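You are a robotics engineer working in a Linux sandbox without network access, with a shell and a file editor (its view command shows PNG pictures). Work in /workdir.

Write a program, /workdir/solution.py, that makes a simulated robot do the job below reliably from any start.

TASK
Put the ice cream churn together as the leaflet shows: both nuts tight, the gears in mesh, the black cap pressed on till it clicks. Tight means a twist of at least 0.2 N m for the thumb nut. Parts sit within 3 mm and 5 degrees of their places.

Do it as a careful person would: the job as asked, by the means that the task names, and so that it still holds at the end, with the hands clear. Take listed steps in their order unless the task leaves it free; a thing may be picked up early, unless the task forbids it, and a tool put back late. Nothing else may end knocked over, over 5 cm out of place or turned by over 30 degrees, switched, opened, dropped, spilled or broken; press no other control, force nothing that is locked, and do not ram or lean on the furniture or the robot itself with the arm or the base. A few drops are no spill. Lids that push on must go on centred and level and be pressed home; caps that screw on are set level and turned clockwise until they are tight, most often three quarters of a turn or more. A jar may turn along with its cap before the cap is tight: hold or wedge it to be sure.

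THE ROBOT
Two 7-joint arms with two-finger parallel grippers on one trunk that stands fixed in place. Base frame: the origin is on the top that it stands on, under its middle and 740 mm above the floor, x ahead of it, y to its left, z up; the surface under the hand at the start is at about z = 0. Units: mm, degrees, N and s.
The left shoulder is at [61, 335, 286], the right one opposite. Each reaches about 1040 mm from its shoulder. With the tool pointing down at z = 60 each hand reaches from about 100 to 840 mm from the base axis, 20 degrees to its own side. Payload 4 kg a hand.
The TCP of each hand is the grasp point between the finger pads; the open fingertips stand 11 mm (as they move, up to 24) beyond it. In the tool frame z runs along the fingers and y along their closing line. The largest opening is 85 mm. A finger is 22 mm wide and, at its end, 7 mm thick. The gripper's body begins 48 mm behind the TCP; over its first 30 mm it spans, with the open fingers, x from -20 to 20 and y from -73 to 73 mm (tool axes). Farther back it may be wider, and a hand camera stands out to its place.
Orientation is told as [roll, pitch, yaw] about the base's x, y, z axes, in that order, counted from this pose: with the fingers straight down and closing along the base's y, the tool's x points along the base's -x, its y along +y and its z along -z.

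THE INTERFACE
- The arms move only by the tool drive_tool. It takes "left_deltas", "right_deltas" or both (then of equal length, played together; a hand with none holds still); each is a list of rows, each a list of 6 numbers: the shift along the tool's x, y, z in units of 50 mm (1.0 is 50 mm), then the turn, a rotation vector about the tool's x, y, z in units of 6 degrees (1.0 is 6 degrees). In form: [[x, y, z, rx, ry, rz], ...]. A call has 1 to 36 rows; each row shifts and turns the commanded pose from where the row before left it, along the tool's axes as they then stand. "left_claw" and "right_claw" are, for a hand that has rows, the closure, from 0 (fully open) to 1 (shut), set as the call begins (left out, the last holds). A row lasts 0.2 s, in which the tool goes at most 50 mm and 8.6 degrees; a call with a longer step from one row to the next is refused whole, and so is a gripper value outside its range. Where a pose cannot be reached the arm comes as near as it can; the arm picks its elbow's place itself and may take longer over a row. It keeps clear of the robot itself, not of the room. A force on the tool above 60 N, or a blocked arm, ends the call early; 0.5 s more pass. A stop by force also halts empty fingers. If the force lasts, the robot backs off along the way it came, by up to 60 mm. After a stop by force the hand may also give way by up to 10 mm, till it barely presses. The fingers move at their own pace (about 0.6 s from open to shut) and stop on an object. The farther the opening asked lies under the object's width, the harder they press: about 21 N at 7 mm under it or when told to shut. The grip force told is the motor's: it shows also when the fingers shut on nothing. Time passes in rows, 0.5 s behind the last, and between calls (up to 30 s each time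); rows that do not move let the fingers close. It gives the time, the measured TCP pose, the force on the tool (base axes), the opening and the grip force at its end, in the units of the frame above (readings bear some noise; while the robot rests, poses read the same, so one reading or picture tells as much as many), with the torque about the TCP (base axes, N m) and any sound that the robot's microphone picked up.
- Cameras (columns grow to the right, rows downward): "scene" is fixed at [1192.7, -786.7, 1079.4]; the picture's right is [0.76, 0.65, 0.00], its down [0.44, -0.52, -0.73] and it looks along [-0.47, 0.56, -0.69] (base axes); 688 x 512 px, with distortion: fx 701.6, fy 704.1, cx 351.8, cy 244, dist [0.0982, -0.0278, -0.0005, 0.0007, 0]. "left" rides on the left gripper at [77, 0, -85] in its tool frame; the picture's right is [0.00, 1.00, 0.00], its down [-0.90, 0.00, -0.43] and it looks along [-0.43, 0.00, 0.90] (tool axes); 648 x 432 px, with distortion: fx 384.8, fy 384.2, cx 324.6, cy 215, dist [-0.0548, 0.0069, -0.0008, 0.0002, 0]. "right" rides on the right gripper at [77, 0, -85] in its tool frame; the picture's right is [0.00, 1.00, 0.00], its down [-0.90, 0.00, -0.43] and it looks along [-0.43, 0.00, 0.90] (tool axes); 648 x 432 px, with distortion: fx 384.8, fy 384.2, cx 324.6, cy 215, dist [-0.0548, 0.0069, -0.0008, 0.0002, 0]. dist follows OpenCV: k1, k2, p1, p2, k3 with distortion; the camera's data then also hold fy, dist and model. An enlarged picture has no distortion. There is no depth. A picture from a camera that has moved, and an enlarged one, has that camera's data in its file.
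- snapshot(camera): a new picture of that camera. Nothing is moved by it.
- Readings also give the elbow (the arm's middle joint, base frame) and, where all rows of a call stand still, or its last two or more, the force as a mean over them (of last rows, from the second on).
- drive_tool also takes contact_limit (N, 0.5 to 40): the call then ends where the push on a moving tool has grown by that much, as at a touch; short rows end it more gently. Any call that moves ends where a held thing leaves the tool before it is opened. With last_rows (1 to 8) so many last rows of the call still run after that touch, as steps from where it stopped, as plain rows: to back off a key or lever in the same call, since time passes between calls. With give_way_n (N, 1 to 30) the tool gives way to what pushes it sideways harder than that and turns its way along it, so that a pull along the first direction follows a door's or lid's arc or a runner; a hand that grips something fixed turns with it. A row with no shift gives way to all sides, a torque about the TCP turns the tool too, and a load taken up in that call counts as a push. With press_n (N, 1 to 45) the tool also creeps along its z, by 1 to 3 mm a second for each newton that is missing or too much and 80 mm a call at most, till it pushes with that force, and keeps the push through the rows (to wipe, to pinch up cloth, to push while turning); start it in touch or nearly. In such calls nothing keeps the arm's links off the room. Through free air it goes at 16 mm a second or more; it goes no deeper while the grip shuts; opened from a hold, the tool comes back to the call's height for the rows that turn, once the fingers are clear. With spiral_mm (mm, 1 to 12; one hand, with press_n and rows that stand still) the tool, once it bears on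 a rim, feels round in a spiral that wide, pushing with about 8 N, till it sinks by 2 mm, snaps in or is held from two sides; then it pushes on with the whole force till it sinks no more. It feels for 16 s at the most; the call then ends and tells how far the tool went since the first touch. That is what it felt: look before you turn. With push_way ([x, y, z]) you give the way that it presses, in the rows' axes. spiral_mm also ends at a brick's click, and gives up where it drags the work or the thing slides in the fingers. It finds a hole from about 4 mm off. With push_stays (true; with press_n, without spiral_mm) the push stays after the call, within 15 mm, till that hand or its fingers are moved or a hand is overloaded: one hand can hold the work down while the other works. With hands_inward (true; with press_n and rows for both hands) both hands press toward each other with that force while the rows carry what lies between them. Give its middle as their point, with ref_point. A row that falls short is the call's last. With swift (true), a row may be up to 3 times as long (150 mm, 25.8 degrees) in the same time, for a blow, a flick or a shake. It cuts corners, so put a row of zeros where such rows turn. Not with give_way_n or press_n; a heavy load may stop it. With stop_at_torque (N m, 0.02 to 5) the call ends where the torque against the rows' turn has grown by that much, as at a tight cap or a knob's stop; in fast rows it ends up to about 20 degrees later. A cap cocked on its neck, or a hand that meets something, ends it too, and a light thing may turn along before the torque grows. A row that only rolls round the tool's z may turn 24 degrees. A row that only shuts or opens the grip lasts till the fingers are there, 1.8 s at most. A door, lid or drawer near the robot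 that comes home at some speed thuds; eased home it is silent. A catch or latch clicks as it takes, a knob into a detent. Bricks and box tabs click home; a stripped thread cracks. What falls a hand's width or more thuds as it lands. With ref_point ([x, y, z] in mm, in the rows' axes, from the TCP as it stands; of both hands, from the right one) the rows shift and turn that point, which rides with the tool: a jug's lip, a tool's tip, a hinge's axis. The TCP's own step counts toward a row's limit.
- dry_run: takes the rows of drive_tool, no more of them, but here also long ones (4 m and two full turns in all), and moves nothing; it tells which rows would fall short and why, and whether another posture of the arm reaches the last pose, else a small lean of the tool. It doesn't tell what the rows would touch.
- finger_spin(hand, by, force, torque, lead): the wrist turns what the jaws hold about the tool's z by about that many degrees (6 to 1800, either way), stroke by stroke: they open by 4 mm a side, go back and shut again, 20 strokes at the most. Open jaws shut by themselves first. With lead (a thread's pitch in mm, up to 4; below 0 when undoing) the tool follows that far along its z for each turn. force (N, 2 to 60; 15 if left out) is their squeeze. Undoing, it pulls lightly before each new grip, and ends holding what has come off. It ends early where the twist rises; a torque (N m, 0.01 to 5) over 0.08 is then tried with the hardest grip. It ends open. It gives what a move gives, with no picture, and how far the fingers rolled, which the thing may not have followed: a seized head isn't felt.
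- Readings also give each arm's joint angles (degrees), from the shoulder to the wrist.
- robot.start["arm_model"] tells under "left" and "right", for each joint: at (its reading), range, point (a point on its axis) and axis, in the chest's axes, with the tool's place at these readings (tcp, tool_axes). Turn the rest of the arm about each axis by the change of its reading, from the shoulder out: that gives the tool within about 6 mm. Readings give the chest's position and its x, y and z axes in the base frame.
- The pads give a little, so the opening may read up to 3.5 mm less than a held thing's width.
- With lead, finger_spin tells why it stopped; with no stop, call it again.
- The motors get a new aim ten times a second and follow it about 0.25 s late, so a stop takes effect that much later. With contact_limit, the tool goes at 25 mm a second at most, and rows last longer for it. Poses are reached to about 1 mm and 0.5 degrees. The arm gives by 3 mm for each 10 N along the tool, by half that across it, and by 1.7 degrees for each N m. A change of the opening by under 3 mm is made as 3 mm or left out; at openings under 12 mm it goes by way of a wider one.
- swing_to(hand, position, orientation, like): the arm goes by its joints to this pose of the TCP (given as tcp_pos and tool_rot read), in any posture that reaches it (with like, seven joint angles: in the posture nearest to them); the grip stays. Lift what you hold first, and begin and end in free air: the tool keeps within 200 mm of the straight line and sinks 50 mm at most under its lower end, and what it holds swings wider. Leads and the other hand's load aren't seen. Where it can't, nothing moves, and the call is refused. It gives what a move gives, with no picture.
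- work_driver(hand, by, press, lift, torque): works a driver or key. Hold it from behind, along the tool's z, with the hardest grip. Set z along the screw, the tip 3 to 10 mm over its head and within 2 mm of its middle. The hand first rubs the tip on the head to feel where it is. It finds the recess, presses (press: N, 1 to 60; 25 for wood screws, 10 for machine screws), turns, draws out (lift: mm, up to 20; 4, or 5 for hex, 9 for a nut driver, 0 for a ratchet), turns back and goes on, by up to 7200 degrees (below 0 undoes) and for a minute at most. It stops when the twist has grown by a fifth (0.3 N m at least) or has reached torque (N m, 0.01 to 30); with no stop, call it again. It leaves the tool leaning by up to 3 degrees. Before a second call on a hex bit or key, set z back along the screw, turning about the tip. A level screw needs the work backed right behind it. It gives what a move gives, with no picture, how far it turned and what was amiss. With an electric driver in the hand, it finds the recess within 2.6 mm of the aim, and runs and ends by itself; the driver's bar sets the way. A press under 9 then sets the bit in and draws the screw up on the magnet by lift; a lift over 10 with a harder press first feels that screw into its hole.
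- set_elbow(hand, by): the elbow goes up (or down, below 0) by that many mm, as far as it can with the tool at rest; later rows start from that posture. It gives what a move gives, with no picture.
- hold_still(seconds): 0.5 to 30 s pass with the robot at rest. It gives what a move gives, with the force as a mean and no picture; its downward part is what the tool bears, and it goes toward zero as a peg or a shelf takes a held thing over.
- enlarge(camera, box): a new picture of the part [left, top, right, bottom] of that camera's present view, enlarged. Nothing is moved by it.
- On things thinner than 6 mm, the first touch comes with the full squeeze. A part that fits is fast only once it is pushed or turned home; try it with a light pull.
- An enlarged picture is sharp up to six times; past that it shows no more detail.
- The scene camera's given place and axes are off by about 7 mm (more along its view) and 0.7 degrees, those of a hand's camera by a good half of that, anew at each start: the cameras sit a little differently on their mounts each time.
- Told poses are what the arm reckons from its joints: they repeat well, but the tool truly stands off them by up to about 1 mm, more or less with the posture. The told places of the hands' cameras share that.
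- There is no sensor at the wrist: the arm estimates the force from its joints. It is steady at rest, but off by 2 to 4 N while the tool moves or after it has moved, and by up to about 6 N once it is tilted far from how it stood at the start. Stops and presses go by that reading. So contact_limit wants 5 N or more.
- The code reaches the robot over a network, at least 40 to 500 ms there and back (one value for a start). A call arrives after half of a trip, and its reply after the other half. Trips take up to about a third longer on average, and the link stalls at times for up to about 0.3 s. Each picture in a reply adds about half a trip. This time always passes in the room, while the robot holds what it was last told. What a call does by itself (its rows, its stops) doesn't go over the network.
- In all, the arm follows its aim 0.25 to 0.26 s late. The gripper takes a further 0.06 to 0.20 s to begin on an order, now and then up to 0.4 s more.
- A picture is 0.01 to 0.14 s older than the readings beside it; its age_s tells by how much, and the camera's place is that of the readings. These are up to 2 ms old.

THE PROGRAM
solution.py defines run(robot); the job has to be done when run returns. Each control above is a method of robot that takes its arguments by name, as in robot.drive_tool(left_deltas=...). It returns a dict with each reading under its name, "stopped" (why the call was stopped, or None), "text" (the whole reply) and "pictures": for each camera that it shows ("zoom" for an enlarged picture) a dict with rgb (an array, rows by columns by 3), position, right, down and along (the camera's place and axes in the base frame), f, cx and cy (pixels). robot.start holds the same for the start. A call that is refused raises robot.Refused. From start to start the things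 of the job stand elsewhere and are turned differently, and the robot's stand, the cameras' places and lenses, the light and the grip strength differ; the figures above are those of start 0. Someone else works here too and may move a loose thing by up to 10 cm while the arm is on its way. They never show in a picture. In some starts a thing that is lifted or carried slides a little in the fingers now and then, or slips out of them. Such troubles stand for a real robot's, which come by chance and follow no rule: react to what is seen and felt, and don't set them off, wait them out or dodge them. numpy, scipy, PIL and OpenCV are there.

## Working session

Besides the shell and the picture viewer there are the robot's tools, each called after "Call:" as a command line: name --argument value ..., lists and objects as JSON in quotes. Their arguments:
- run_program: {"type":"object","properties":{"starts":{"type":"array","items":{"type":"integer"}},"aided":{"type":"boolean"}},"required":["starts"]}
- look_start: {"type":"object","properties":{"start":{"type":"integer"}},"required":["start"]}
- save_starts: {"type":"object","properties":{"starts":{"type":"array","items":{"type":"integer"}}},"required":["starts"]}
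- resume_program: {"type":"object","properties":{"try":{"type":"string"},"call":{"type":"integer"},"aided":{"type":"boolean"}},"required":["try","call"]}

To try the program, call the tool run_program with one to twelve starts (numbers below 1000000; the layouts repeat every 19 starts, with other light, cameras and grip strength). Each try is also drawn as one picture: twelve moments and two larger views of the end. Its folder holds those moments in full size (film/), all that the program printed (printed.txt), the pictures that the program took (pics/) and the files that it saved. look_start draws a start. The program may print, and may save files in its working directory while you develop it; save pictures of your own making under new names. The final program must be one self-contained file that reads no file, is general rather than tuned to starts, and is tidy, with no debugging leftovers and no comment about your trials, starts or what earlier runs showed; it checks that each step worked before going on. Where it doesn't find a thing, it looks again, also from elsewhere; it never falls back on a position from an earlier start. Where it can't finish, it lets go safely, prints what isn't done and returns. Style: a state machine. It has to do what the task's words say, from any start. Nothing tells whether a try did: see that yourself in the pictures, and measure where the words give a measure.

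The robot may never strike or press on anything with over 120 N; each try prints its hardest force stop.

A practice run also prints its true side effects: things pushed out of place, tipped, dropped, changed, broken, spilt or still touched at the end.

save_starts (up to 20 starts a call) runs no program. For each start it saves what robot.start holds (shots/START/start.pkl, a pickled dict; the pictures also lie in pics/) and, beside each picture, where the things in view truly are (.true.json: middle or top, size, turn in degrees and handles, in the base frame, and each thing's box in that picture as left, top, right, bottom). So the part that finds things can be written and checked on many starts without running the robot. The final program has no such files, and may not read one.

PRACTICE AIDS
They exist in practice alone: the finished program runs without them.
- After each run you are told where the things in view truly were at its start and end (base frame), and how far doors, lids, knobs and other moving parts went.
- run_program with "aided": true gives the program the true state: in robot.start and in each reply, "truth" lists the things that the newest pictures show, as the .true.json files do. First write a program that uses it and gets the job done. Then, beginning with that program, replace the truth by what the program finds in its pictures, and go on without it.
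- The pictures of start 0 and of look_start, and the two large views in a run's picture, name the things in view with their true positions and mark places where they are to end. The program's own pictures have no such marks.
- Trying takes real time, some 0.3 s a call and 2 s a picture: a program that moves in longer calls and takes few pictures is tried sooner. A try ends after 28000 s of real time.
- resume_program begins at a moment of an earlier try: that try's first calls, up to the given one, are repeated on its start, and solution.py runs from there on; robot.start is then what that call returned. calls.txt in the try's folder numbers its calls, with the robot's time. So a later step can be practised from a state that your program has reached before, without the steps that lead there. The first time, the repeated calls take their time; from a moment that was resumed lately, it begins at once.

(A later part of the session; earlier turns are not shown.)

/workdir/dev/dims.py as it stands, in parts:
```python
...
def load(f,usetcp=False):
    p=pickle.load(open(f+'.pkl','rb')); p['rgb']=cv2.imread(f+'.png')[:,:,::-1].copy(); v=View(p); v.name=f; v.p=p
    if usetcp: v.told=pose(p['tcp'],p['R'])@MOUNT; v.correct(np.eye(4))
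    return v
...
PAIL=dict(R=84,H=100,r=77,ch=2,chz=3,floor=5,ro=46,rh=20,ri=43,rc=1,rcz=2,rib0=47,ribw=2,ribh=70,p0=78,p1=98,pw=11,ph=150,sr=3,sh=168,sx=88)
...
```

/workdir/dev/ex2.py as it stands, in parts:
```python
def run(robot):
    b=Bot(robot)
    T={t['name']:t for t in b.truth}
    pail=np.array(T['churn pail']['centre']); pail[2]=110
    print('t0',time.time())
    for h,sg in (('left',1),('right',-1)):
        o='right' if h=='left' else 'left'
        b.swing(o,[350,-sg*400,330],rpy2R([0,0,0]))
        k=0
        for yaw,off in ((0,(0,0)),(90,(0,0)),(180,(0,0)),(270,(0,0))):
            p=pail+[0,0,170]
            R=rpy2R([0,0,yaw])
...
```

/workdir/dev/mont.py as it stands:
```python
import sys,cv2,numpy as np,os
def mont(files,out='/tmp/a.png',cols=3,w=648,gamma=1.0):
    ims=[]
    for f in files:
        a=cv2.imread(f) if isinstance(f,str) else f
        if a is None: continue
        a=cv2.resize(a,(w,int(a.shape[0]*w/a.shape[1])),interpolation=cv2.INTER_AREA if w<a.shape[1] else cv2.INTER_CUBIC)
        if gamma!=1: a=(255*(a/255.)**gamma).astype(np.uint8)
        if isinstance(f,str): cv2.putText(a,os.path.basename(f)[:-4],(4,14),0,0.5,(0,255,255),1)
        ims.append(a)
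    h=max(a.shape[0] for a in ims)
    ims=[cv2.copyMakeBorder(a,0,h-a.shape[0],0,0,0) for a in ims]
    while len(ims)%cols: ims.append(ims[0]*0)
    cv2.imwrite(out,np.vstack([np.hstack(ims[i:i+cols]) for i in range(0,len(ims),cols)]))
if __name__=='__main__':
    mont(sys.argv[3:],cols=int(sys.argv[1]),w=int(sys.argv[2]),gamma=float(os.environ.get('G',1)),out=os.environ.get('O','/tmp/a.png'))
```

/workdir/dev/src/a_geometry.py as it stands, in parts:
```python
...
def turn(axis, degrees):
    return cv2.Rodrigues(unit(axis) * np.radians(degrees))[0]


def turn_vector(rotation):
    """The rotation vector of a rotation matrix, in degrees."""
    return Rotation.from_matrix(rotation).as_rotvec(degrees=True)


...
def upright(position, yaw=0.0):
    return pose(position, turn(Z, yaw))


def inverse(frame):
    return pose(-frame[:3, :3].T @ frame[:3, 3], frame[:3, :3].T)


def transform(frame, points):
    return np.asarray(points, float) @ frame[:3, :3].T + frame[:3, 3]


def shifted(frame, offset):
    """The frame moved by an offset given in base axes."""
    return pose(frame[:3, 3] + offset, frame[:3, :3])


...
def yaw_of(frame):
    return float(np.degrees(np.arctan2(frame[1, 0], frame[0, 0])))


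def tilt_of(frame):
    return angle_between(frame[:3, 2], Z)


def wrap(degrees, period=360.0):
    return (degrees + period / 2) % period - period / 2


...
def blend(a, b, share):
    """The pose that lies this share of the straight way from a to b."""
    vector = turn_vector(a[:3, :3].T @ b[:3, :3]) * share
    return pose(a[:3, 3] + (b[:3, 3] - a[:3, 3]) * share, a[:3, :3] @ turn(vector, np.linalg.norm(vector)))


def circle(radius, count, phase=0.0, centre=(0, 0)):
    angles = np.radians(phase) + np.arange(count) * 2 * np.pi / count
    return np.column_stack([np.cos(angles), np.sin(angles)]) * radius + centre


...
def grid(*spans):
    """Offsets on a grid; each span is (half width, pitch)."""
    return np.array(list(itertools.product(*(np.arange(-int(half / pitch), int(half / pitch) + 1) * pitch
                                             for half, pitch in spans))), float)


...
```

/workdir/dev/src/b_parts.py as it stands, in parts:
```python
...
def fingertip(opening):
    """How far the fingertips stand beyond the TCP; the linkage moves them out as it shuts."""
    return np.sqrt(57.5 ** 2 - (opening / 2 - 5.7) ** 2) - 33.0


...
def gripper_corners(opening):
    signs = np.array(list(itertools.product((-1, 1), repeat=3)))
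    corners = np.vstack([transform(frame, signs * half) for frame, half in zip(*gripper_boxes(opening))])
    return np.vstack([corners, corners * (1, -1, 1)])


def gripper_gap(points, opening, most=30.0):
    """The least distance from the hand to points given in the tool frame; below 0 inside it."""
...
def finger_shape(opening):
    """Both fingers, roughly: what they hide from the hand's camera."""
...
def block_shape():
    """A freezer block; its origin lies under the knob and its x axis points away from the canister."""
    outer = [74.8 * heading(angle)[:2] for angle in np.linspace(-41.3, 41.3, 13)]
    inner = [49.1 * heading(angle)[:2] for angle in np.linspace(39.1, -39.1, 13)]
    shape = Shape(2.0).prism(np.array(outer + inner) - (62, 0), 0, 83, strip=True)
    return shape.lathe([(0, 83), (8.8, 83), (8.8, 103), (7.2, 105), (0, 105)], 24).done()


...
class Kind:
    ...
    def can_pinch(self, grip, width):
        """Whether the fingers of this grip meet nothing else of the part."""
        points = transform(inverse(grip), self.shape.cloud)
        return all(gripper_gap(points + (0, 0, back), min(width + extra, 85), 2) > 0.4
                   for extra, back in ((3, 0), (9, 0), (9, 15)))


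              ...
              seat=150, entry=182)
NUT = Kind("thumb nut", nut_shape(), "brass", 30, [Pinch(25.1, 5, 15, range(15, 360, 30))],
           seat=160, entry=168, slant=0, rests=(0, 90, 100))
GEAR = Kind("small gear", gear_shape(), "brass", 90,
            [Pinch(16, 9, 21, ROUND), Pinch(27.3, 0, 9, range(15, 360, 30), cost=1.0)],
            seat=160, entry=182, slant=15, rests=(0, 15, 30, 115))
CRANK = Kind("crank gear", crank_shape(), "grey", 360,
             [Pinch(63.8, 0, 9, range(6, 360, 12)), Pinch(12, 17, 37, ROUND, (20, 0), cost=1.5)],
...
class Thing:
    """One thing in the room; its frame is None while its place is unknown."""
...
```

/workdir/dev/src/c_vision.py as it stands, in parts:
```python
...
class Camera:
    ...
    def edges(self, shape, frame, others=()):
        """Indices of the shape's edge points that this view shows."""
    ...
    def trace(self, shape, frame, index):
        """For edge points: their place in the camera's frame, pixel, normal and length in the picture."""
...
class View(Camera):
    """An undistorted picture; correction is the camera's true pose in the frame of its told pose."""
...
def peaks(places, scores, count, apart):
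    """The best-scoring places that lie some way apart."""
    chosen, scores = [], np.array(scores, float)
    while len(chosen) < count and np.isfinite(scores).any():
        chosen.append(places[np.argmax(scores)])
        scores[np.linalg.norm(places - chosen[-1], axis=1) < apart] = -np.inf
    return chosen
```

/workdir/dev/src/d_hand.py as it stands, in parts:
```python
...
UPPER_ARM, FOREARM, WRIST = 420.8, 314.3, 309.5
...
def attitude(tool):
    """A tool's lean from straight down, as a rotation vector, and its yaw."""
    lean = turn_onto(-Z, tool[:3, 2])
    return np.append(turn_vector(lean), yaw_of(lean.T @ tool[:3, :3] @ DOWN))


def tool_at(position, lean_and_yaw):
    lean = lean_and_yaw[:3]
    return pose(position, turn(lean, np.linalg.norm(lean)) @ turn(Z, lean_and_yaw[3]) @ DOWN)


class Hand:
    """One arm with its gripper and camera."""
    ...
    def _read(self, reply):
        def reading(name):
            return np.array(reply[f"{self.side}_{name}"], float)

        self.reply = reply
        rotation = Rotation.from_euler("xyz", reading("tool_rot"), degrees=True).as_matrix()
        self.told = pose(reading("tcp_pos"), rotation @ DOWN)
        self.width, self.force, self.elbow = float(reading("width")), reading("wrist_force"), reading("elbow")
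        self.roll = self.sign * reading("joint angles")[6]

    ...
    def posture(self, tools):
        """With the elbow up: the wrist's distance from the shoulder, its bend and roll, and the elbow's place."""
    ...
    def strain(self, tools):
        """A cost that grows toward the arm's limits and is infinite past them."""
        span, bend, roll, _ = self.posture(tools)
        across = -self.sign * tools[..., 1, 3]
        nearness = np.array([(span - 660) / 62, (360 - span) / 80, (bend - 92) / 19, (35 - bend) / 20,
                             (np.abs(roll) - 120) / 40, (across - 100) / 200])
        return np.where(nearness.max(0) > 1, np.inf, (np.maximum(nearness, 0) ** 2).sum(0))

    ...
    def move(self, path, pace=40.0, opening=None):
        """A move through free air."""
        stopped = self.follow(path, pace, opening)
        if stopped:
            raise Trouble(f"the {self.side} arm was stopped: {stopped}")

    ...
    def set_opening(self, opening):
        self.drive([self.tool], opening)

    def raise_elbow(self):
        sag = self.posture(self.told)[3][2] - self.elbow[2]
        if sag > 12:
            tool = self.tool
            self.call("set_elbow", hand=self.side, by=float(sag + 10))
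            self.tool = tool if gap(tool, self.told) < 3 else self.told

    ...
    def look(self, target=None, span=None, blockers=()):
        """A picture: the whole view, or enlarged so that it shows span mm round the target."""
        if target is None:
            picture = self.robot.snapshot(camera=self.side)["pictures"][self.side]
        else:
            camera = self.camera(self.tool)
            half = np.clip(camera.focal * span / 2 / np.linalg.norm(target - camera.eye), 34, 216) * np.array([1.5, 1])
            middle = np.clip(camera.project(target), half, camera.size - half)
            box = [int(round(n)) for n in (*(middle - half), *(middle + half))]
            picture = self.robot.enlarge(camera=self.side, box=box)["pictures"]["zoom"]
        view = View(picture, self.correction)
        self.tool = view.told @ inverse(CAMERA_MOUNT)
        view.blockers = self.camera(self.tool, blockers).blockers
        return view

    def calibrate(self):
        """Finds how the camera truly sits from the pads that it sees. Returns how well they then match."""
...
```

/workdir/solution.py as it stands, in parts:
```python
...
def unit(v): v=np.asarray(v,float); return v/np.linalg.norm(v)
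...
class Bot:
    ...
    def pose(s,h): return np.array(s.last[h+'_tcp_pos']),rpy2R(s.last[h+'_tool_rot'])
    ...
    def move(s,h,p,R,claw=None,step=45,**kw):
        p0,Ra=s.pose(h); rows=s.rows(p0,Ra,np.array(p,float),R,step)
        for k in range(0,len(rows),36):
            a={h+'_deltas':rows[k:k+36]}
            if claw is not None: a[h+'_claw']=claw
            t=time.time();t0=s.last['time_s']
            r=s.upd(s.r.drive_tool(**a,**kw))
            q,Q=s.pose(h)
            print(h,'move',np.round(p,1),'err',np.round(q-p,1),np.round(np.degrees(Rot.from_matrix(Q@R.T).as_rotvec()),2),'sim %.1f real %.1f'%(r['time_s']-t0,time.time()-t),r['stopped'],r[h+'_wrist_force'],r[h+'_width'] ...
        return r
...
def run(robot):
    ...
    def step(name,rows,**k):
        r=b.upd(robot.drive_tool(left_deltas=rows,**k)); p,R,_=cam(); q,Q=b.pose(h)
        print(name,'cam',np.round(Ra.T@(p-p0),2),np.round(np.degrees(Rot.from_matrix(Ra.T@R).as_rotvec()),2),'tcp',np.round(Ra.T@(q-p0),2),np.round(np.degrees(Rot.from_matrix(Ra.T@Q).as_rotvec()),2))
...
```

```bash
cd /workdir/dev/src; sed -i 's/self.roll = self.sign \* reading/self.roll = -self.sign * reading/' d_hand.py; cat > e_room.py <<'E'


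# ---------------------------------------------------------------- planning round what is known to stand in the room

SAFE_GAP = 22.0
TALLEST_LOOSE = 135.0


def backed(tool, distance):
    return tool @ pose((0, 0, -distance))


def crowding(clearance):
    return 6.0 / max(clearance, 0.5)


class Plan:
    """A hand takes a thing by a grip (the tool in the thing's frame) and brings it to a goal."""

    def __init__(self, hand, thing, grip, width, opening, goal, final):
        self.hand, self.thing, self.grip, self.width, self.opening = hand, thing, grip, width, opening
        self.goal, self.final = goal, final


class Room:
    """The ground and the given things, as obstacles."""

    def __init__(self, things, board):
        self.things = [thing for thing in things if thing.frame is not None]
        self.board = board
        self.cloud = np.vstack([(0, 0, -1000), *(transform(thing.frame, thing.shape.cloud) for thing in self.things)])
        self.tree = cKDTree(self.cloud)
        self._patches = {}

    def blockers(self):
        return [(thing.shape, thing.frame) for thing in self.things if thing.kind is not BOARD]

    def heights(self, points):
        """How far points are above the board or, beside it, above the table."""
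        if self.board is None:
            return points[..., 2]
        local = transform(inverse(self.board), points)
        return points[..., 2] - BOARD_TOP * np.all(np.abs(local[..., :2] - BOARD_MIDDLE) < BOARD_HALF, axis=-1)

    def ground_gap(self, tools, opening):
        corners = gripper_corners(round(opening))
        return self.heights(corners @ np.swapaxes(tools[..., :3, :3], -1, -2) + tools[..., None, :3, 3]).min(-1)

    def hand_gap(self, hand, tool, opening, most=SAFE_GAP + 3):
        """How near the hand and the forearm come to any thing."""
        cell = tuple(np.round(tool[:3, 3] / 40))
        if cell not in self._patches:
            near = np.linalg.norm(self.cloud - np.multiply(cell, 40), axis=1) < 230
            self._patches[cell] = self.cloud[near & (self.cloud[:, 2] > cell[2] * 40 - 90)].astype(np.float32)
        wrist = backed(tool, WRIST)[:3, 3]
        arm = np.vstack([np.linspace(backed(tool, 150)[:3, 3], wrist, 5), np.linspace(wrist, hand.posture(tool)[3], 7)])
        most = min(most, self.tree.query(arm, distance_upper_bound=55 + most)[0].min() - 55)
        return gripper_gap(transform(inverse(tool), self._patches[cell]), opening, most)

    def free_gap(self, hand, tool, opening):
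        """How near the hand or its load comes to any thing or to the ground."""
        least = min(self.hand_gap(hand, tool, opening), self.ground_gap(tool, opening))
        if hand.load:
            points = transform(tool @ hand.hold, hand.load.shape.sparse)
            least = min(least, self.heights(points).min(), self.tree.query(points, distance_upper_bound=30)[0].min())
        return least

    def route(self, hand, goal, opening):
        """A clear path for the tool: straight if it may be, else up, across and down. None if there is none."""
        start, opening = hand.tool, max(opening, hand.width)
        first, last = attitude(start), attitude(goal)
        ends = self.free_gap(hand, start, opening), self.free_gap(hand, goal, opening)
        turns = [wrap(last[3] - first[3]) + whole for whole in (0, 360, -360)]
        for level, yaw in itertools.product((0, *range(120, 440, 25)), sorted(turns, key=abs)[:2]):
            last[3] = first[3] + yaw
            low, high = (np.maximum(end[:3, 3], (-np.inf, -np.inf, level)) for end in (start, goal))
            count = int(max(np.linalg.norm(high - low) / 25, np.abs(last - first).max() / 12)) + 2
            crossing = [tool_at(low + (high - low) * s, first + (last - first) * s) for s in np.linspace(0, 1, count)]
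            if level:
                crossing = [self._within_reach(hand, tool) for tool in crossing]
            if not self._playable(hand, np.array([start, *crossing, goal])):
                continue
            needs = [min(SAFE_GAP, ends[0] - 2 + 0.3 * gap(tool, start), ends[1] - 2 + 0.3 * gap(tool, goal))
                     for tool in crossing]
            checks = list(zip(crossing, needs))
            for end, top, need in ((start, crossing[0], ends[0]), (goal, crossing[-1], ends[1])):
                steps = np.linspace(0, 1, int(gap(end, top) / 25) + 2)[1:]
                checks += [(blend(end, top, s), min(need, 8) - 2) for s in steps]
            far = [tool for tool in crossing if min(np.linalg.norm((tool - end)[:2, 3]) for end in (start, goal)) > 60]
            if all(self._lowest(hand, tool) > TALLEST_LOOSE for tool in far) and all(
                    self.free_gap(hand, tool, opening) >= need for tool, need in checks[::3] + checks[1::3] + checks[2::3]):
                return [*crossing, goal]
        return None

    @staticmethod
    def _lowest(hand, tool):
        lowest = tool[2, 3] - fingertip(hand.width)
        return min(lowest, transform(tool @ hand.hold, hand.load.shape.sparse)[:, 2].min()) if hand.load else lowest

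    @staticmethod
    def _within_reach(hand, tool):
        reach = backed(tool, WRIST)[:3, 3] - hand.shoulder
        flat = np.linalg.norm(reach[:2])
        allowed = np.sqrt(np.clip(flat ** 2, 300 ** 2 - reach[2] ** 2, max(712 ** 2 - reach[2] ** 2, 0)))
        return shifted(tool, reach * (1, 1, 0) * (allowed / flat - 1))

    @staticmethod
    def _playable(hand, tools):
        span, bend, roll, _ = hand.posture(tools)
        roll = np.unwrap(np.append(hand.roll, roll), period=360)[1:]
        return (span.max() < max(728, span[0] + 1) and bend.max() < max(114, bend[0] + 1) and bend.min() > min(10, bend[0] - 1)
                and np.abs(roll).max() < max(170, abs(roll[0]) + 5) and abs(roll[-1]) < 175)

    def in_sight(self, eye, target, radius):
        """Whether no thing stands between an eye and a ball round the target."""
        length = np.linalg.norm(eye - target)
        steps = np.arange(radius + 6, length, 8.0)
        distances = self.tree.query(target + np.outer(steps, unit(eye - target)), distance_upper_bound=30)[0]
        return bool(np.all(distances > np.minimum(radius * 0.7, 20) * (1 - steps / length) + 2))

    def viewpoints(self, hand, target, radius, unlike=()):
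        """Poses of the tool, best first, from which the camera sees the target along a way unlike the given ones."""
        outward = unit((target - hand.shoulder) * (1, 1, 0))
        yaw = attitude(hand.tool)[3]
        tools, sights = [], []
        for lean, turned in itertools.product((0, 20, 40, -15), range(0, 360, 30)):
            rotation = tool_at(target, np.append(np.cross(outward, Z) * lean, yaw + turned))[:3, :3]
            for ahead, aside, distance in itertools.product((0.1, 0.4), (-0.4, 0, 0.4), (210, 290, 390)):
                sights.append(rotation @ unit((-ahead, aside, 1)))
                tools.append(pose(target - sights[-1] * (distance + radius) - rotation @ CAMERA_MOUNT[:3, 3], rotation))
        tools, sights = np.array(tools), np.array(sights)
        costs = (2 * hand.strain(tools) + np.abs(hand.posture(tools)[2] - hand.roll) / 90 + 3 * (1 + tools[:, 2, 2])
                 + np.linalg.norm(tools[:, :3, 3] - hand.tool[:3, 3], axis=1) / 250
                 + np.linalg.norm(tools[:, :3, 3] - target, axis=1) / 100 + 20 * (sights[:, 2] + np.cos(0.4)) ** 2)
        for way in unlike:
            costs += np.maximum(35 - np.degrees(np.arccos(np.clip(sights @ unit(way), -1, 1))), 0) / 4
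        costs[tools[:, 2, 3] < TALLEST_LOOSE + 15] = np.inf
        hidden_ones = []
        for tool in tools[np.argsort(costs)[:min(np.isfinite(costs).sum(), 150)]]:
            if self.hand_gap(hand, tool, FULL_OPENING) > SAFE_GAP:
                if self.in_sight(transform(tool, CAMERA_MOUNT[:3, 3]), target, radius):
                    yield tool
                else:
                    hidden_ones.append(tool)
        yield from hidden_ones[:3]

    def free_spots(self, hand, radius, count=3):
        """Open places on the board, handy for this hand, to set a part down."""
        spots = transform(self.board, grid((360, 20), (110, 20), (0, 1)) + (*BOARD_MIDDLE, 0))
        spots[:, 2] = BOARD_TOP
        low = self.tree.query(spots + (0, 0, 15))[0]
        high = self.tree.query(spots + (0, 0, 110))[0]
        scores = (np.minimum(low - radius, 60) + np.minimum(high, 170) / 2
                  - np.abs(np.linalg.norm((spots - hand.shoulder)[:, :2], axis=1) - 520) / 4)
        return peaks(spots, np.where(low > radius + 12, scores, -np.inf), count, 70)

    def _picks(self, hand, thing, final):
        """Grips that this hand can reach without touching the ground, the cheapest first."""
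        grips, widths, slants, sides, costs = thing.kind.grips()
        tools = thing.frame @ grips
        keep = tools[:, 2, 2] < -0.45
        if final:
            keep &= (slants <= thing.kind.slant) & ((sides == 0) | (thing.kind.slant > 0))
            costs = costs + slants / 20
        grips, widths, costs, tools = grips[keep], widths[keep], costs[keep], tools[keep]
        costs = costs + hand.strain(tools) + hand.strain(backed(tools, 45)) + 3 * (1 + tools[:, 2, 2])
        costs += np.abs(hand.posture(tools)[2] - hand.roll) / 400
        settle = self.heights(transform(thing.frame, thing.shape.cloud)).min()
        for width in np.unique(widths):
            rows = np.flatnonzero((widths == width) & np.isfinite(costs))
            above = self.ground_gap(tools[rows], width) - (settle if settle < 3 else 0)
            costs[rows] += np.where(above > 0.6, np.maximum(2.5 - above, 0) * 0.6, np.inf)
        order = np.argsort(costs)[:np.isfinite(costs).sum()]
        return zip(costs[order], grips[order], widths[order])

    def _rests(self, hand, thing, grip, width, spots):
        """Poses on the board in which the thing is easier to take than now, with their costs."""
        closing, goals, costs = grip[:3, 1], [], []
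        rests = [(turn(closing, sign * tilt), 4.0 if tilt > 45 else 0.0, 0.03 * (tilt % 90))
                 for tilt in thing.kind.rests for sign in (1, -1)[:1 + (tilt > 0)]
                 if tilt < 45 or tilt < tilt_of(thing.frame) - 30]
        if tilt_of(thing.frame) > 45:
            rests.append((thing.frame[:3, :3], 12.0, 0.0))
        for rotation, unfinished, wobble in rests:
            if (rotation @ grip[:3, :3])[2, 2] > -0.45:
                continue
            lowest = (thing.shape.vertices @ rotation[2]).min()
            raised = max(1.2 - ((gripper_corners(round(width)) @ grip[:3, :3].T + grip[:3, 3]) @ rotation[2]).min() + lowest, 0)
            if raised > 3:
                continue
            middle = rotation @ thing.shape.middle
            lying = pose((-middle[0], -middle[1], raised - lowest), rotation)
            for rank, spot in enumerate(spots):
                placed = np.array([upright(spot, yaw) @ lying for yaw in range(0, 360, 30)])
                away = np.maximum(placed[:, :3, 2] @ unit((spot - hand.shoulder) * (1, 1, 0)), 0)
                goals.append(placed)
                costs.append(unfinished + wobble + 0.6 * raised + 0.3 * rank + 8 * away
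                             + 3 * (1 + (rotation @ grip[:3, :3])[2, 2]))
        return (np.concatenate(goals), np.concatenate(costs)) if goals else (np.zeros((0, 4, 4)), np.zeros(0))

    def best_goal(self, hand, grip, width, goals, costs, rise, most=np.inf, roll=None):
        """Of the goals for a held thing, the cheapest at which the hand has room to let go: (cost, goal) or None."""
        tools = goals @ grip
        above = tools.copy()
        above[:, 2, 3] += rise
        costs = costs + hand.strain(tools) + hand.strain(above)
        costs += np.abs(hand.posture(tools)[2] - (hand.roll if roll is None else roll)) / 400
        best = None
        for index in np.argsort(costs)[:12]:
            if costs[index] >= most:
                break
            clearance = self.hand_gap(hand, tools[index], min(width + 6, FULL_OPENING), 12)
            if clearance > 1.0 and costs[index] + crowding(clearance) - crowding(12) < most:
                most = costs[index] + crowding(clearance) - crowding(12)
                best = most, goals[index]
        return best

    def plan(self, hand, thing, seats=None, patience=1500):
        """The best way for a hand to bring a thing to one of the seats or, with none, to an easier pose on the board.

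        Returns (cost, plan), or None."""
        final = seats is not None
        spots = [] if final else self.free_spots(hand, thing.shape.radius)
        rise = thing.kind.entry - thing.kind.seat + 15 if final else 40
        best, least = None, np.inf
        for cost, grip, width in itertools.islice(self._picks(hand, thing, final), patience * (1 if final else 4)):
            if cost >= least:
                break
            tool = thing.frame @ grip
            goals, costs = (seats, np.zeros(len(seats))) if final else self._rests(hand, thing, grip, width, spots)
            if not len(goals) or cost + costs.min() >= least:
                continue
            for spare in (22, 14, 8):
                opening = min(width + spare, FULL_OPENING)
                clearance = self.hand_gap(hand, tool, opening, 12)
                if clearance > 4:
                    break
            cost += crowding(clearance) - crowding(12) + (22 - spare) / 20
            if clearance < 1.0 or cost + costs.min() >= least or self.ground_gap(tool, opening) < -2:
                continue
            found = self.best_goal(hand, grip, width, goals, costs, rise, least - cost, hand.posture(tool)[2])
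            if found and thing.kind.can_pinch(grip, width) and all(
                    self.hand_gap(hand, backed(tool, back), opening, 3) > 1 for back in (20, 45)):
                least = cost + found[0]
                best = least, Plan(hand, thing, grip, width, opening, found[1], final)
        return best
E
cd ..; cat > harness.py <<'E'


# ================================================================ DEV ONLY
import os, pickle, time, json
np.set_printoptions(suppress=True, precision=2, linewidth=200)
LOGF = open('log.txt', 'w', buffering=1)
class Spy:
    def __init__(s, robot):
        s.r = robot; s.start = robot.start; s.Refused = robot.Refused; s.n = 0; s.t = robot.start['time_s']; s.t0 = time.time(); s.truth = robot.start.get('truth')
    def __getattr__(s, name):
        f = getattr(s.r, name)
        def g(**k):
            try: r = f(**k)
            except s.r.Refused as e:
                s.n += 1; log('REFUSED', name, e); raise
            s.n += 1
            s.t = r.get('time_s', s.t)
            if 'truth' in r: s.truth = r['truth']
            if name not in ('snapshot', 'enlarge'):
                side = k.get('hand') or ('left' if 'left_deltas' in k else 'right')
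                o = {a: (len(b) if a.endswith('deltas') else (round(b, 2) if isinstance(b, float) else b)) for a, b in k.items()}
                skip = ('left_', 'right_', 'chest', 'time_s', 'text', 'pictures', 'truth', 'stopped')
                ex = {a: b for a, b in r.items() if not a.startswith(skip)}
                log('   ', name, o, *[r.get(side + '_' + q) for q in ('tcp_pos', 'tool_rot', 'wrist_force', 'width')], 'j', (r.get(side + '_joint angles') or [])[5:], r['stopped'] or '', ex or '')
            return r
        return g
SPY = None
def log(*a):
    print(f'[{SPY.n} {SPY.t:.0f}s r{time.time() - SPY.t0:.0f} c{time.process_time():.0f}]' if SPY else '', *a, file=LOGF)
def ps(f):
    if f is None: return 'None'
    return '(%.1f %.1f %.1f yaw %.1f tilt %.1f)' % (*f[:3, 3], yaw_of(f), tilt_of(f))
NAMES = {'steel canister': CANISTER, 'freezer block': BLOCK, 'churn paddle': PADDLE, 'white canister lid': LID, 'red bridge': BRIDGE, 'small gear': GEAR,
         'crank gear': CRANK, 'thumb nut': NUT, 'pin cap': CAP, 'churn pail': PAIL, 'ice cream churn leaflet': LEAFLET}
def truth_things(truth):
    out = []
    for t in truth:
        k = NAMES.get(t['name'])
        if k is None: continue
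        R = turn(Z, t['yaw']) @ turn(X, t['tilt'])
        f = pose(np.array(t['centre']) - R @ k.shape.middle, R)
        if k is LEAFLET: f = upright((*t['centre'][:2], 0), t['yaw'])
        out.append(Thing(k, f))
        if k is PAIL: out.append(Thing(BOARD, f))
    return out
def overlay(name, view, items, scale=1):
    im = cv2.resize(view.rgb[:, :, ::-1], None, fx=scale, fy=scale, interpolation=cv2.INTER_CUBIC)
    im = (255 * (im / 255.) ** 0.8).astype(np.uint8)
    for sh, fr in items:
        if fr is None: continue
        idx = view.edges(sh, fr)
        if len(idx) == 0: continue
        for q in view.trace(sh, fr, idx)[1]:
            cv2.circle(im, (int((q[0] + .5) * scale * 16 - 8), int((q[1] + .5) * scale * 16 - 8)), 14, (255, 0, 255), -1, cv2.LINE_AA, 4)
    if name: cv2.imwrite(name + '.jpg', im)
    return im
E
cat > collect.py <<'E'
def run(robot):
    global SPY
    robot = SPY = Spy(robot)
    truth = json.load(open('/workdir/shots/%d/pics/000_scene.true.json' % (int(os.getcwd().split('start')[-1]) % 19)))['things']
    seen = {(t['name'], tuple(t['centre'])) for t in truth}
    truth += [t for t in robot.start['truth'] if (t['name'], tuple(t['centre'])) not in seen and t['name'] not in [u['name'] for u in truth]]
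    things = truth_things(truth); board = [t for t in things if t.kind is BOARD][0].frame
    hands = [Hand(robot, s) for s in ('left', 'right')]
    data = dict(truth=truth, views=[], cal={})
    room = Room(things, board)
    def go(h, tool, room=room):
        p = room.route(h, tool, FULL_OPENING)
        if p is None: log('NO ROUTE', ps(tool)); return False
        h.move(p, 48); h.raise_elbow(); return True
    def keep(tag, h, v):
        data['views'].append((tag, h.side, SPY.n, h.tool.copy(), h.width))
    park = lambda h: tool_at((400, h.sign * 560, 380), np.array([0, 0, 0, -h.sign * 90]))
    go(hands[1], park(hands[1]))
    for h in hands:
        for k, (y, yaw) in enumerate(((20, 90), (440, -90))[::h.sign]):
            go(h, tool_at((500, h.sign * y, 380), np.array([0, 0, 0, h.sign * yaw])))
            if k == 0:
                m = h.calibrate(); h.set_opening(FULL_OPENING); data['cal'][h.side] = h.correction
                log('cal', m, h.correction[:3, 3], turn_vector(h.correction[:3, :3]))
            keep('wide', h, h.look())
        mine = [t for t in things if t.kind in ((NUT, GEAR, CRANK, CAP) if h.sign > 0 else (CANISTER, LID))]
        for i, t in enumerate(mine):
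            ways = []; r2 = Room([u for u in things if u is not t], board)
            for k in range(2):
                for tool in itertools.islice(r2.viewpoints(h, t.middle(), t.shape.radius, ways), 3):
                    if go(h, tool): break
                else: log('no view', t.kind.name); continue
                v = h.look(t.middle() + np.random.randn(3) * 2, 2 * t.shape.radius + 45); keep(f'{t.kind.name}:{things.index(t)}', h, v)
                ways.append(t.middle() - v.eye); log(t.kind.name, unit(ways[-1]), np.linalg.norm(ways[-1]))
        go(h, park(h))
    data['things'] = [(t.kind.name, t.frame) for t in things]
    pickle.dump(data, open('data.pkl', 'wb'))
E
cat > build.sh <<'E'
#!/bin/sh
# usage: build.sh extra-files...   (none: the final program)
cd /workdir/dev; cat src/*.py "$@" > ../solution.py
E
chmod +x build.sh; ./build.sh harness.py collect.py; python3 -c "
import ast;ast.parse(open('/workdir/solution.py').read())"; (timeout 200 top -b -d 20 -n 10 -w 160 | grep -A9 '^MiB Mem' > /tmp/top.txt &)
```

```text
(no output)
```

Call:
run_program --starts '[0,13,14]' --aided true

```text
start 0: the program ran to its end; ended at 98 s after 53 calls; force stops 0; side effects: none; picture: runs/006_start0/film.png
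truly, at the start (base frame, mm): steel canister middle [448.0, -375.0, 65.0], turned -102.0 degrees; freezer block middle [605.0, -105.0, 64.0], turned -90.0 degrees; freezer block middle [605.0, -193.0, 64.0], turned 90.0 degrees; freezer block middle [465.0, -115.0, 64.0], turned 90.0 degrees; freezer block middle [465.0, -183.0, 64.0], turned -90.0 degrees; churn paddle middle [445.0, 310.0, 94.0], turned 90.0 degrees; white canister lid middle [559.0, -295.0, 25.0], turned -84.0 degrees; red bridge middle [530.0, 221.0, 36.0], turned 0.0 degrees; small gear middle [673.0, 455.0, 17.0], turned 172.0 degrees; crank gear middle [695.0, 102.0, 28.0], turned -95.0 degrees; thumb nut middle [662.0, 214.0, 19.0], turned -30.0 degrees; thumb nut middle [497.0, 334.0, 19.0], turned -36.0 degrees; pin cap middle [397.0, 360.0, 20.0], turned 130.0 degrees; churn pail middle [500.0, 45.0, 95.0], turned 90.0 degrees; ice cream churn leaflet middle [236.0, 71.0, 133.0], turned 86.0 degrees; ice cream churn board middle [530.0, 45.0, 17.0], turned 90.0 degrees
truly, at the end (base frame, mm): steel canister middle [448.0, -375.0, 65.0], turned -102.0 degrees; freezer block middle [605.0, -105.0, 64.0], turned -90.0 degrees; freezer block middle [605.0, -193.0, 64.0], turned 90.0 degrees; freezer block middle [465.0, -115.0, 64.0], turned 90.0 degrees; freezer block middle [465.0, -183.0, 64.0], turned -90.0 degrees; churn paddle middle [445.0, 310.0, 94.0], turned 90.0 degrees; white canister lid middle [559.0, -295.0, 25.0], turned -84.0 degrees; red bridge middle [530.0, 221.0, 36.0], turned 0.0 degrees; small gear middle [673.0, 455.0, 17.0], turned 172.0 degrees; crank gear middle [695.0, 102.0, 28.0], turned -95.0 degrees; thumb nut middle [662.0, 214.0, 19.0], turned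 -30.0 degrees; thumb nut middle [497.0, 334.0, 19.0], turned -36.0 degrees; pin cap middle [397.0, 360.0, 20.0], turned 130.0 degrees; yellow t-shirt middle [222.0, -559.0, 33.0], its own corners (two of the hem, then the upper outer ends) [[237.0, -515.0, 1.0], [241.0, -570.0, 1.0], [241.0, -658.0, 1.0], [170.0, -514.0, 1.0]], the middle of its top edge [220.0, -589.0, 57.0], 19% lying open

start 13: the program ran to its end; ended at 105 s after 54 calls; force stops 0; side effects: none; picture: runs/006_start13/film.png
truly, at the start (base frame, mm): steel canister middle [245.0, -241.0, 69.0], turned -106.0 degrees; freezer block middle [492.0, -178.0, 64.0], turned -118.0 degrees; freezer block middle [433.0, -211.0, 64.0], turned 45.0 degrees; freezer block middle [374.0, -47.0, 64.0], turned -137.0 degrees; freezer block middle [341.0, -104.0, 64.0], turned -135.0 degrees; churn paddle middle [675.0, 258.0, 94.0], turned 45.0 degrees; white canister lid middle [374.0, -334.0, 25.0], turned 113.0 degrees; red bridge middle [672.0, 135.0, 36.0], turned -45.0 degrees; small gear middle [817.0, 89.0, 22.0], turned 78.0 degrees; crank gear middle [901.0, 162.0, 31.0], turned 106.0 degrees; thumb nut middle [704.0, 393.0, 10.0], turned -61.0 degrees; thumb nut middle [760.0, 315.0, 19.0], turned 132.0 degrees; pin cap middle [665.0, 293.0, 20.0], turned 132.0 degrees; ice cream churn leaflet middle [396.0, 293.0, 133.0], turned 49.0 degrees; churn pail middle [527.0, 32.0, 95.0], turned 45.0 degrees; ice cream churn board middle [548.0, 11.0, 17.0], turned 45.0 degrees
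truly, at the end (base frame, mm): steel canister middle [245.0, -241.0, 69.0], turned -106.0 degrees; freezer block middle [492.0, -178.0, 64.0], turned -118.0 degrees; freezer block middle [433.0, -211.0, 64.0], turned 45.0 degrees; freezer block middle [374.0, -47.0, 64.0], turned -137.0 degrees; freezer block middle [341.0, -104.0, 64.0], turned -135.0 degrees; churn paddle middle [675.0, 258.0, 94.0], turned 45.0 degrees; white canister lid middle [374.0, -334.0, 25.0], turned 113.0 degrees; red bridge middle [672.0, 135.0, 36.0], turned -45.0 degrees; small gear middle [817.0, 89.0, 22.0], turned 78.0 degrees; crank gear middle [901.0, 162.0, 31.0], turned 106.0 degrees; thumb nut middle [704.0, 393.0, 10.0], turned -61.0 degrees; thumb nut middle [760.0, 315.0, 19.0], turned 132.0 degrees; pin cap middle [665.0, 293.0, 20.0], turned 132.0 degrees; ice cream churn leaflet middle [396.0, 293.0, 133.0], turned 49.0 degrees

start 14: the program ran to its end; ended at 106 s after 57 calls; force stops 0; side effects: none; picture: runs/006_start14/film.png
truly, at the start (base frame, mm): steel canister middle [686.0, -219.0, 69.0], turned 135.0 degrees; freezer block middle [643.0, 0.0, 64.0], turned -45.0 degrees; freezer block middle [665.0, -60.0, 64.0], turned -48.0 degrees; freezer block middle [504.0, -125.0, 64.0], turned 149.0 degrees; freezer block middle [557.0, -170.0, 64.0], turned -39.0 degrees; churn paddle middle [237.0, 180.0, 94.0], turned 135.0 degrees; white canister lid middle [780.0, -164.0, 25.0], turned 49.0 degrees; red bridge middle [360.0, 177.0, 36.0], turned 45.0 degrees; small gear middle [308.0, 327.0, 22.0], turned -43.0 degrees; crank gear middle [305.0, 244.0, 31.0], turned -139.0 degrees; thumb nut middle [282.0, 399.0, 19.0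], turned -42.0 degrees; thumb nut middle [239.0, 105.0, 19.0], turned 160.0 degrees; pin cap middle [192.0, 145.0, 20.0], turned -93.0 degrees; churn pail middle [463.0, 32.0, 95.0], turned 135.0 degrees; ice cream churn leaflet middle [251.0, -154.0, 133.0], turned 144.0 degrees; ice cream churn board middle [484.0, 53.0, 17.0], turned 135.0 degrees
truly, at the end (base frame, mm): steel canister middle [686.0, -219.0, 69.0], turned 135.0 degrees; freezer block middle [643.0, 0.0, 64.0], turned -45.0 degrees; freezer block middle [665.0, -60.0, 64.0], turned -48.0 degrees; freezer block middle [504.0, -125.0, 64.0], turned 149.0 degrees; freezer block middle [557.0, -170.0, 64.0], turned -39.0 degrees; churn paddle middle [237.0, 180.0, 94.0], turned 135.0 degrees; white canister lid middle [780.0, -164.0, 25.0], turned 49.0 degrees; red bridge middle [360.0, 177.0, 36.0], turned 45.0 degrees; small gear middle [308.0, 327.0, 22.0], turned -43.0 degrees; crank gear middle [305.0, 244.0, 31.0], turned -139.0 degrees; thumb nut middle [282.0, 399.0, 19.0], turned -42.0 degrees; thumb nut middle [239.0, 105.0, 19.0], turned 160.0 degrees; pin cap middle [192.0, 145.0, 20.0], turned -93.0 degrees
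```

```bash
cd /workdir; sed -n 12,44p /tmp/top.txt | cut -c1-130 | grep -v ' 0.0   0' ; cut -c1-200 runs/006_start14/log.txt; grep -h 'cal\|NO\|no view' runs/006_start{0,13}/log.txt
```

```text
MiB Mem :   3984.7 total,   3839.1 free,    247.8 used,     43.5 buff/cache     
MiB Swap:      0.0 total,      0.0 free,      0.0 used.   3736.9 avail Mem 

  PID USER      PR  NI    VIRT    RES    SHR S  %CPU  %MEM     TIME+ COMMAND
  442 root      20   0   22876  17144   5548 R   0.5   0.4   0:14.86 python3.13
    1 root      10 -10   66860  12984  10128 S   0.2   0.3   0:12.35 process_api
--
MiB Mem :   3984.7 total,   3839.3 free,    247.6 used,     43.5 buff/cache     
MiB Swap:      0.0 total,      0.0 free,      0.0 used.   3737.1 avail Mem 

  PID USER      PR  NI    VIRT    RES    SHR S  %CPU  %MEM     TIME+ COMMAND
  442 root      20   0   22876  17144   5548 S   0.4   0.4   0:14.94 python3.13
    1 root      10 -10   66860  12984  10128 S   0.1   0.3   0:12.38 process_api
--
MiB Mem :   3984.7 total,   3839.3 free,    247.6 used,     43.5 buff/cache     
MiB Swap:      0.0 total,      0.0 free,      0.0 used.   3737.1 avail Mem 

  PID USER      PR  NI    VIRT    RES    SHR S  %CPU  %MEM     TIME+ COMMAND
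  442 root      20   0   22876  17144   5548 S   0.4   0.4   0:15.02 python3.13
    1 root      10 -10   66860  12984  10128 S   0.2   0.3   0:12.42 process_api
--
[1 8s r11 c1]     drive_tool {'right_deltas': 36} [402.5, -551.3, 376.7] [-0.2, 0.0, 97.8] [-0.3, -0.7, 0.7] 85.3 j [88.1, -51.5]  {"right joints allow a turn about the tool's z of": [130.0, -270.0]}
[2 9s r14 c1]     drive_tool {'right_deltas': 3} [400.1, -560.0, 378.7] [-0.1, 0.0, 90.2] [-0.1, 0.8, 0.6] 85.3 j [88.7, -57.6]  {"right joints allow a turn about the tool's z of": [120.0, -280.0]}
[3 13s r19 c1]     drive_tool {'left_deltas': 16} [499.8, 20.1, 379.9] [0.2, -0.1, 90.1] [-0.6, -2.3, -0.1] 85.3 j [99.8, 51.5]  {"left joints allow a turn about the tool's z of": [140.0, -250.0]}
[4 14s r21 c1]     drive_tool {'left_deltas': 1, 'left_claw': 0.0} [499.7, 20.2, 380.2] [0.2, -0.1, 90.0] [-0.7, -2.0, 0.1] 85.3 j [99.7, 51.5]  {"left joints allow a turn about the tool's z of": [140
[7 16s r28 c1]     drive_tool {'left_deltas': 1, 'left_claw': 0.6} [499.8, 20.2, 380.1] [0.2, -0.1, 90.0] [-0.7, -2.1, -0.1] 33.5 j [99.7, 51.5]  {"left joints allow a turn about the tool's z of": [14
[8 17s r29 c1]     drive_tool {'left_deltas': 2} [499.8, 20.2, 380.1] [0.2, -0.1, 90.0] [-0.9, -2.0, -0.1] 33.5 j [99.7, 51.5]  {"left joints allow a turn about the tool's z of": [140.0, -250.0]}
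[10 20s r35 c2]     drive_tool {'left_deltas': 1, 'left_claw': 0.0} [499.8, 20.2, 380.1] [0.2, -0.1, 90.0] [-0.9, -1.9, 0.1] 85.3 j [99.7, 51.5]  {"left joints allow a turn about the tool's z of": [14
[10 20s r35 c2] cal 0.6762697472169467 [-2.43 -1.44  1.45] [-0.02  0.34 -0.37]
[12 26s r46 c3]     drive_tool {'left_deltas': 27} [500.9, 438.9, 379.1] [0.2, -0.2, -89.8] [-0.2, -2.5, -2.0] 85.3 j [91.7, -67.2]  {"left joints allow a turn about the tool's z of": [260.0, -140.0]}
[14 29s r54 c3]     drive_tool {'left_deltas': 10} [317.2, 278.7, 165.8] [-13.4, -7.0, -119.2] [1.1, -2.5, -0.8] 85.3 j [60.0, -60.9]  {"left joints allow a turn about the tool's z of": [330.0, -190.0
[15 29s r55 c3] small gear [-0.29 -0.09 -0.95] 226.083162545631
[16 34s r63 c3]     drive_tool {'left_deltas': 20} [280.6, 245.7, 217.2] [12.9, -8.1, 118.7] [-0.3, -1.9, -2.7] 85.3 j [68.5, 45.5]  {"left joints allow a turn about the tool's z of": [130.0, -220.0]}
[17 34s r65 c3] small gear [-0.11  0.49 -0.87] 304.74060619154636
[18 36s r68 c3]     drive_tool {'left_deltas': 6} [312.8, 230.3, 176.0] [0.4, 0.1, 119.8] [-0.9, -1.4, -2.2] 85.3 j [46.1, 38.9]  {"left joints allow a turn about the tool's z of": [140.0, -220.0]}
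[19 36s r70 c3] crank gear [-0.2   0.32 -0.93] 246.423459129142
[20 38s r74 c3]     drive_tool {'left_deltas': 8} [340.7, 336.9, 180.2] [2.3, -14.6, 149.8] [0.1, -2.4, -1.5] 85.3 j [62.3, 26.0]  {"left joints allow a turn about the tool's z of": [160.0, -290.0]}
[21 38s r76 c3] crank gear [-0.49 -0.2  -0.85] 247.35390252363317
[22 41s r80 c3]     drive_tool {'left_deltas': 8} [263.7, 408.7, 166.7] [4.5, -14.6, 179.4] [1.1, -2.4, -2.2] 85.3 j [57.8, 24.3]  {"left joints allow a turn about the tool's z of": [160.0, -290.0]}
[23 41s r83 c3] thumb nut [-0.35 -0.08 -0.93] 222.70338035908293
[24 45s r89 c3]     drive_tool {'left_deltas': 15} [225.2, 383.5, 222.5] [14.5, 3.8, 90.4] [0.8, -0.8, -2.4] 85.3 j [68.9, 107.0]  {"left joints allow a turn about the tool's z of": [60.0, -280.0]}
[25 45s r91 c3] thumb nut [ 0.11  0.29 -0.95] 302.8345721391156
[26 48s r96 c3]     drive_tool {'left_deltas': 12} [266.8, 176.3, 157.9] [14.9, 2.3, 30.2] [1.3, -2.6, -1.2] 85.3 j [58.0, 101.2]  {"left joints allow a turn about the tool's z of": [150.0, -360.0]}
[27 48s r99 c3] thumb nut [ 0.11 -0.06 -0.99] 223.49252879580337
[28 51s r104 c3]     drive_tool {'left_deltas': 10} [317.1, 26.2, 199.9] [-0.2, 0.1, 59.8] [-0.1, -1.2, 0.6] 85.3 j [56.4, 63.9]  {"left joints allow a turn about the tool's z of": [170.0, -310.0]}
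[29 51s r106 c3] thumb nut [-0.13  0.48 -0.87] 304.4327471855869
[30 54s r110 c4]     drive_tool {'left_deltas': 8} [238.9, 162.6, 156.7] [13.8, -6.3, 59.0] [-1.6, -2.7, -2.4] 85.3 j [57.1, 66.5]  {"left joints allow a turn about the tool's z of": [190.0, -340.0]}
[31 54s r113 c4] black cap [-0.1   0.3  -0.95] 219.49147423726586
[32 58s r118 c4]     drive_tool {'left_deltas': 16} [116.1, 67.3, 197.9] [0.1, -0.1, -30.1] [0.0, -1.2, 1.6] 85.3 j [51.0, 126.2]  {"left joints allow a turn about the tool's z of": [50.0, -300.0]}
[33 58s r120 c4] black cap [ 0.48  0.13 -0.87] 300.96879542776486
[34 66s r132 c4]     drive_tool {'left_deltas': 36} [359.2, 487.3, 350.8] [0.1, -0.3, -134.0] [-1.9, -2.3, -2.5] 85.3 j [82.0, -17.3]  {"left joints allow a turn about the tool's z of": [190.0, -150.0
[35 69s r136 c4]     drive_tool {'left_deltas': 8} [401.4, 559.0, 377.7] [-0.1, 0.1, -90.1] [-0.2, -1.9, 0.3] 85.3 j [88.6, -52.8]  {"left joints allow a turn about the tool's z of": [240.0, -130.0]}
[36 71s r139 c4]     drive_tool {'right_deltas': 7} [500.4, -440.0, 378.7] [-0.1, 0.0, 90.2] [-1.2, 0.3, 0.7] 85.3 j [91.1, -80.2]  {"right joints allow a turn about the tool's z of": [100.0, -290.0]}
[37 72s r141 c4]     drive_tool {'right_deltas': 1, 'right_claw': 0.0} [500.4, -439.9, 378.9] [-0.1, 0.0, 90.2] [-1.2, 0.4, 0.8] 85.3 j [91.1, -80.2]  {"right joints allow a turn about the tool's z of
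[40 74s r147 c4]     drive_tool {'right_deltas': 1, 'right_claw': 0.6} [500.4, -439.9, 378.8] [-0.1, 0.0, 90.2] [-1.3, 0.5, 0.7] 34.0 j [91.1, -80.2]  {"right joints allow a turn about the tool's z of
[41 75s r149 c4]     drive_tool {'right_deltas': 2} [500.4, -439.9, 378.8] [-0.1, 0.0, 90.2] [-1.2, 0.4, 0.7] 34.0 j [91.1, -80.2]  {"right joints allow a turn about the tool's z of": [100.0, -290.0]}
[43 78s r157 c6]     drive_tool {'right_deltas': 1, 'right_claw': 0.0} [500.4, -439.8, 378.8] [-0.1, 0.0, 90.2] [-1.2, 0.4, 0.8] 85.3 j [91.1, -80.2]  {"right joints allow a turn about the tool's z of
[43 78s r157 c6] cal 0.6709731120201318 [-2.28  0.43 -0.3 ] [0.11 0.23 0.19]
[45 84s r168 c6]     drive_tool {'right_deltas': 27} [501.5, -19.4, 380.1] [-0.3, -0.2, -90.2] [-1.8, 1.1, 0.8] 85.3 j [104.8, 37.4]  {"right joints allow a turn about the tool's z of": [230.0, -150.0
[46 87s r173 c6]     set_elbow {'hand': 'right', 'by': 35.12} [501.2, -19.7, 380.8] [-0.2, -0.1, -90.3] [-0.3, 0.5, 1.0] 85.3 j [99.9, 55.3]  
[48 90s r178 c6]     drive_tool {'right_deltas': 8} [612.1, -150.9, 228.6] [-0.2, 0.0, -120.3] [-0.9, 0.4, 0.1] 85.3 j [78.0, 45.3]  {"right joints allow a turn about the tool's z of": [250.0, -150.0]
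[49 90s r181 c6] canister [ 0.13 -0.48 -0.87] 281.61997100075416
[50 93s r184 c6]     drive_tool {'right_deltas': 8} [696.3, -303.3, 238.0] [7.1, 18.8, -148.9] [-1.6, 1.9, 1.3] 85.3 j [51.5, 38.8]  {"right joints allow a turn about the tool's z of": [240.0, -180.0]
[51 93s r186 c6] canister [-0.15  0.18 -0.97] 280.94985320149414
[52 95s r189 c6]     drive_tool {'right_deltas': 7} [737.9, -159.7, 172.1] [14.8, 13.6, -118.4] [-0.9, -0.5, 0.9] 85.3 j [48.5, 50.1]  {"right joints allow a turn about the tool's z of": [250.0, -160.
[53 95s r192 c6] lid [ 0.15 -0.25 -0.96] 254.8308102533472
[54 100s r198 c7]     drive_tool {'right_deltas': 20} [738.1, -190.4, 170.7] [-19.0, 5.5, 119.0] [-0.8, 0.0, 1.1] 85.3 j [52.9, -49.8]  {"right joints allow a turn about the tool's z of": [140.0, -280
[55 102s r201 c7]     set_elbow {'hand': 'right', 'by': 25.62} [738.3, -190.5, 170.6] [-19.0, 5.5, 119.0] [-1.4, 0.7, 1.7] 85.3 j [50.0, -56.2]  
[56 102s r203 c7] lid [ 0.12  0.39 -0.91] 255.81454197851505
[57 106s r209 c7]     drive_tool {'right_deltas': 15} [399.0, -558.4, 380.6] [0.1, -0.3, 89.8] [-1.1, 1.0, 0.5] 85.3 j [90.1, -46.0]  {"right joints allow a turn about the tool's z of": [170.0, -230.0
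[9 15s r28 c3] cal 0.7858541237797341 [0.12 0.38 1.05] [ 0.25 -0.14 -0.19]
[41 74s r148 c6] cal 0.755905083165486 [-0.63 -1.66 -6.18] [ 0.16  0.26 -0.02]
[10 21s r37 c2] cal 0.8253834427279751 [-3.53 -2.58  5.97] [-0.12  0.18 -0.18]
[42 80s r159 c6] cal 0.7436093930362636 [-0.87  1.19 -1.46] [ 0.35  0.06 -0.47]
```

```bash
cd /workdir/dev; cat > lib.py <<'E'
import glob,sys,os,json,pickle,time
for _f in sorted(glob.glob('/workdir/dev/src/*.py')): exec(compile(open(_f).read(),_f,'exec'))
exec(open('/workdir/dev/harness.py').read().replace("open('log.txt', 'w', buffering=1)","sys.stdout"))
from mont import mont
def pic(d,n):
    f=glob.glob(f'{d}/pics/{n:03d}_*.png')[0]; p=json.load(open(f[:-4]+'.json')); p['rgb']=cv2.imread(f)[:,:,::-1].copy(); return p
def dataset(d):
    D=pickle.load(open(d+'/data.pkl','rb')); out=[]
    for tag,side,n,tool,w in D['views']:
        v=View(pic(d,n),D['cal'][side],[(finger_shape(round(w)),tool)]); v.tag=tag; v.side=side; out.append(v)
    return D,out
E
cat ../runs/006_start0/pics/011_*.json; ls ../runs/006_start0/pics | head -30 | tr '\n' ' '; python3 - <<'E'
from lib import *
ims=[]
for s in (0,13,14):
    D,vs=dataset(f'../runs/006_start{s}'); T=truth_things(D['truth'])
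    ims+=[overlay(None,v,[(t.shape,t.frame) for t in T if t.kind in (LEAFLET,BOARD)]) for v in vs if v.tag=='wide']
mont(ims,cols=4,w=500)
E
```

```text
000_left.json 000_left.png 000_right.json 000_right.png 000_scene.json 000_scene.png 005_zoom.json 005_zoom.png 006_zoom.json 006_zoom.png 009_zoom.json 009_zoom.png 012_left.json 012_left.png 015_left.json 015_left.png 017_zoom.json 017_zoom.png 020_zoom.json 020_zoom.png 022_zoom.json 022_zoom.png 025_zoom.json 025_zoom.png 027_zoom.json 027_zoom.png 030_zoom.json 030_zoom.png 032_zoom.json 032_zoom.png cat: '../runs/006_start0/pics/011_*.json': No such file or directory
Traceback (most recent call last):
  File "<stdin>", line 4, in <module>
  File "/workdir/dev/lib.py", line 10, in dataset
    v=View(pic(d,n),D['cal'][side],[(finger_shape(round(w)),tool)]); v.tag=tag; v.side=side; out.append(v)
           ~~~^^^^^
  File "/workdir/dev/lib.py", line 6, in pic
    f=glob.glob(f'{d}/pics/{n:03d}_*.png')[0]; p=json.load(open(f[:-4]+'.json')); p['rgb']=cv2.imread(f)[:,:,::-1].copy(); return p
      ~~~~~~~~~~~~~~~~~~~~~~~~~~~~~~~~~~~~^^^
IndexError: list index out of range
```

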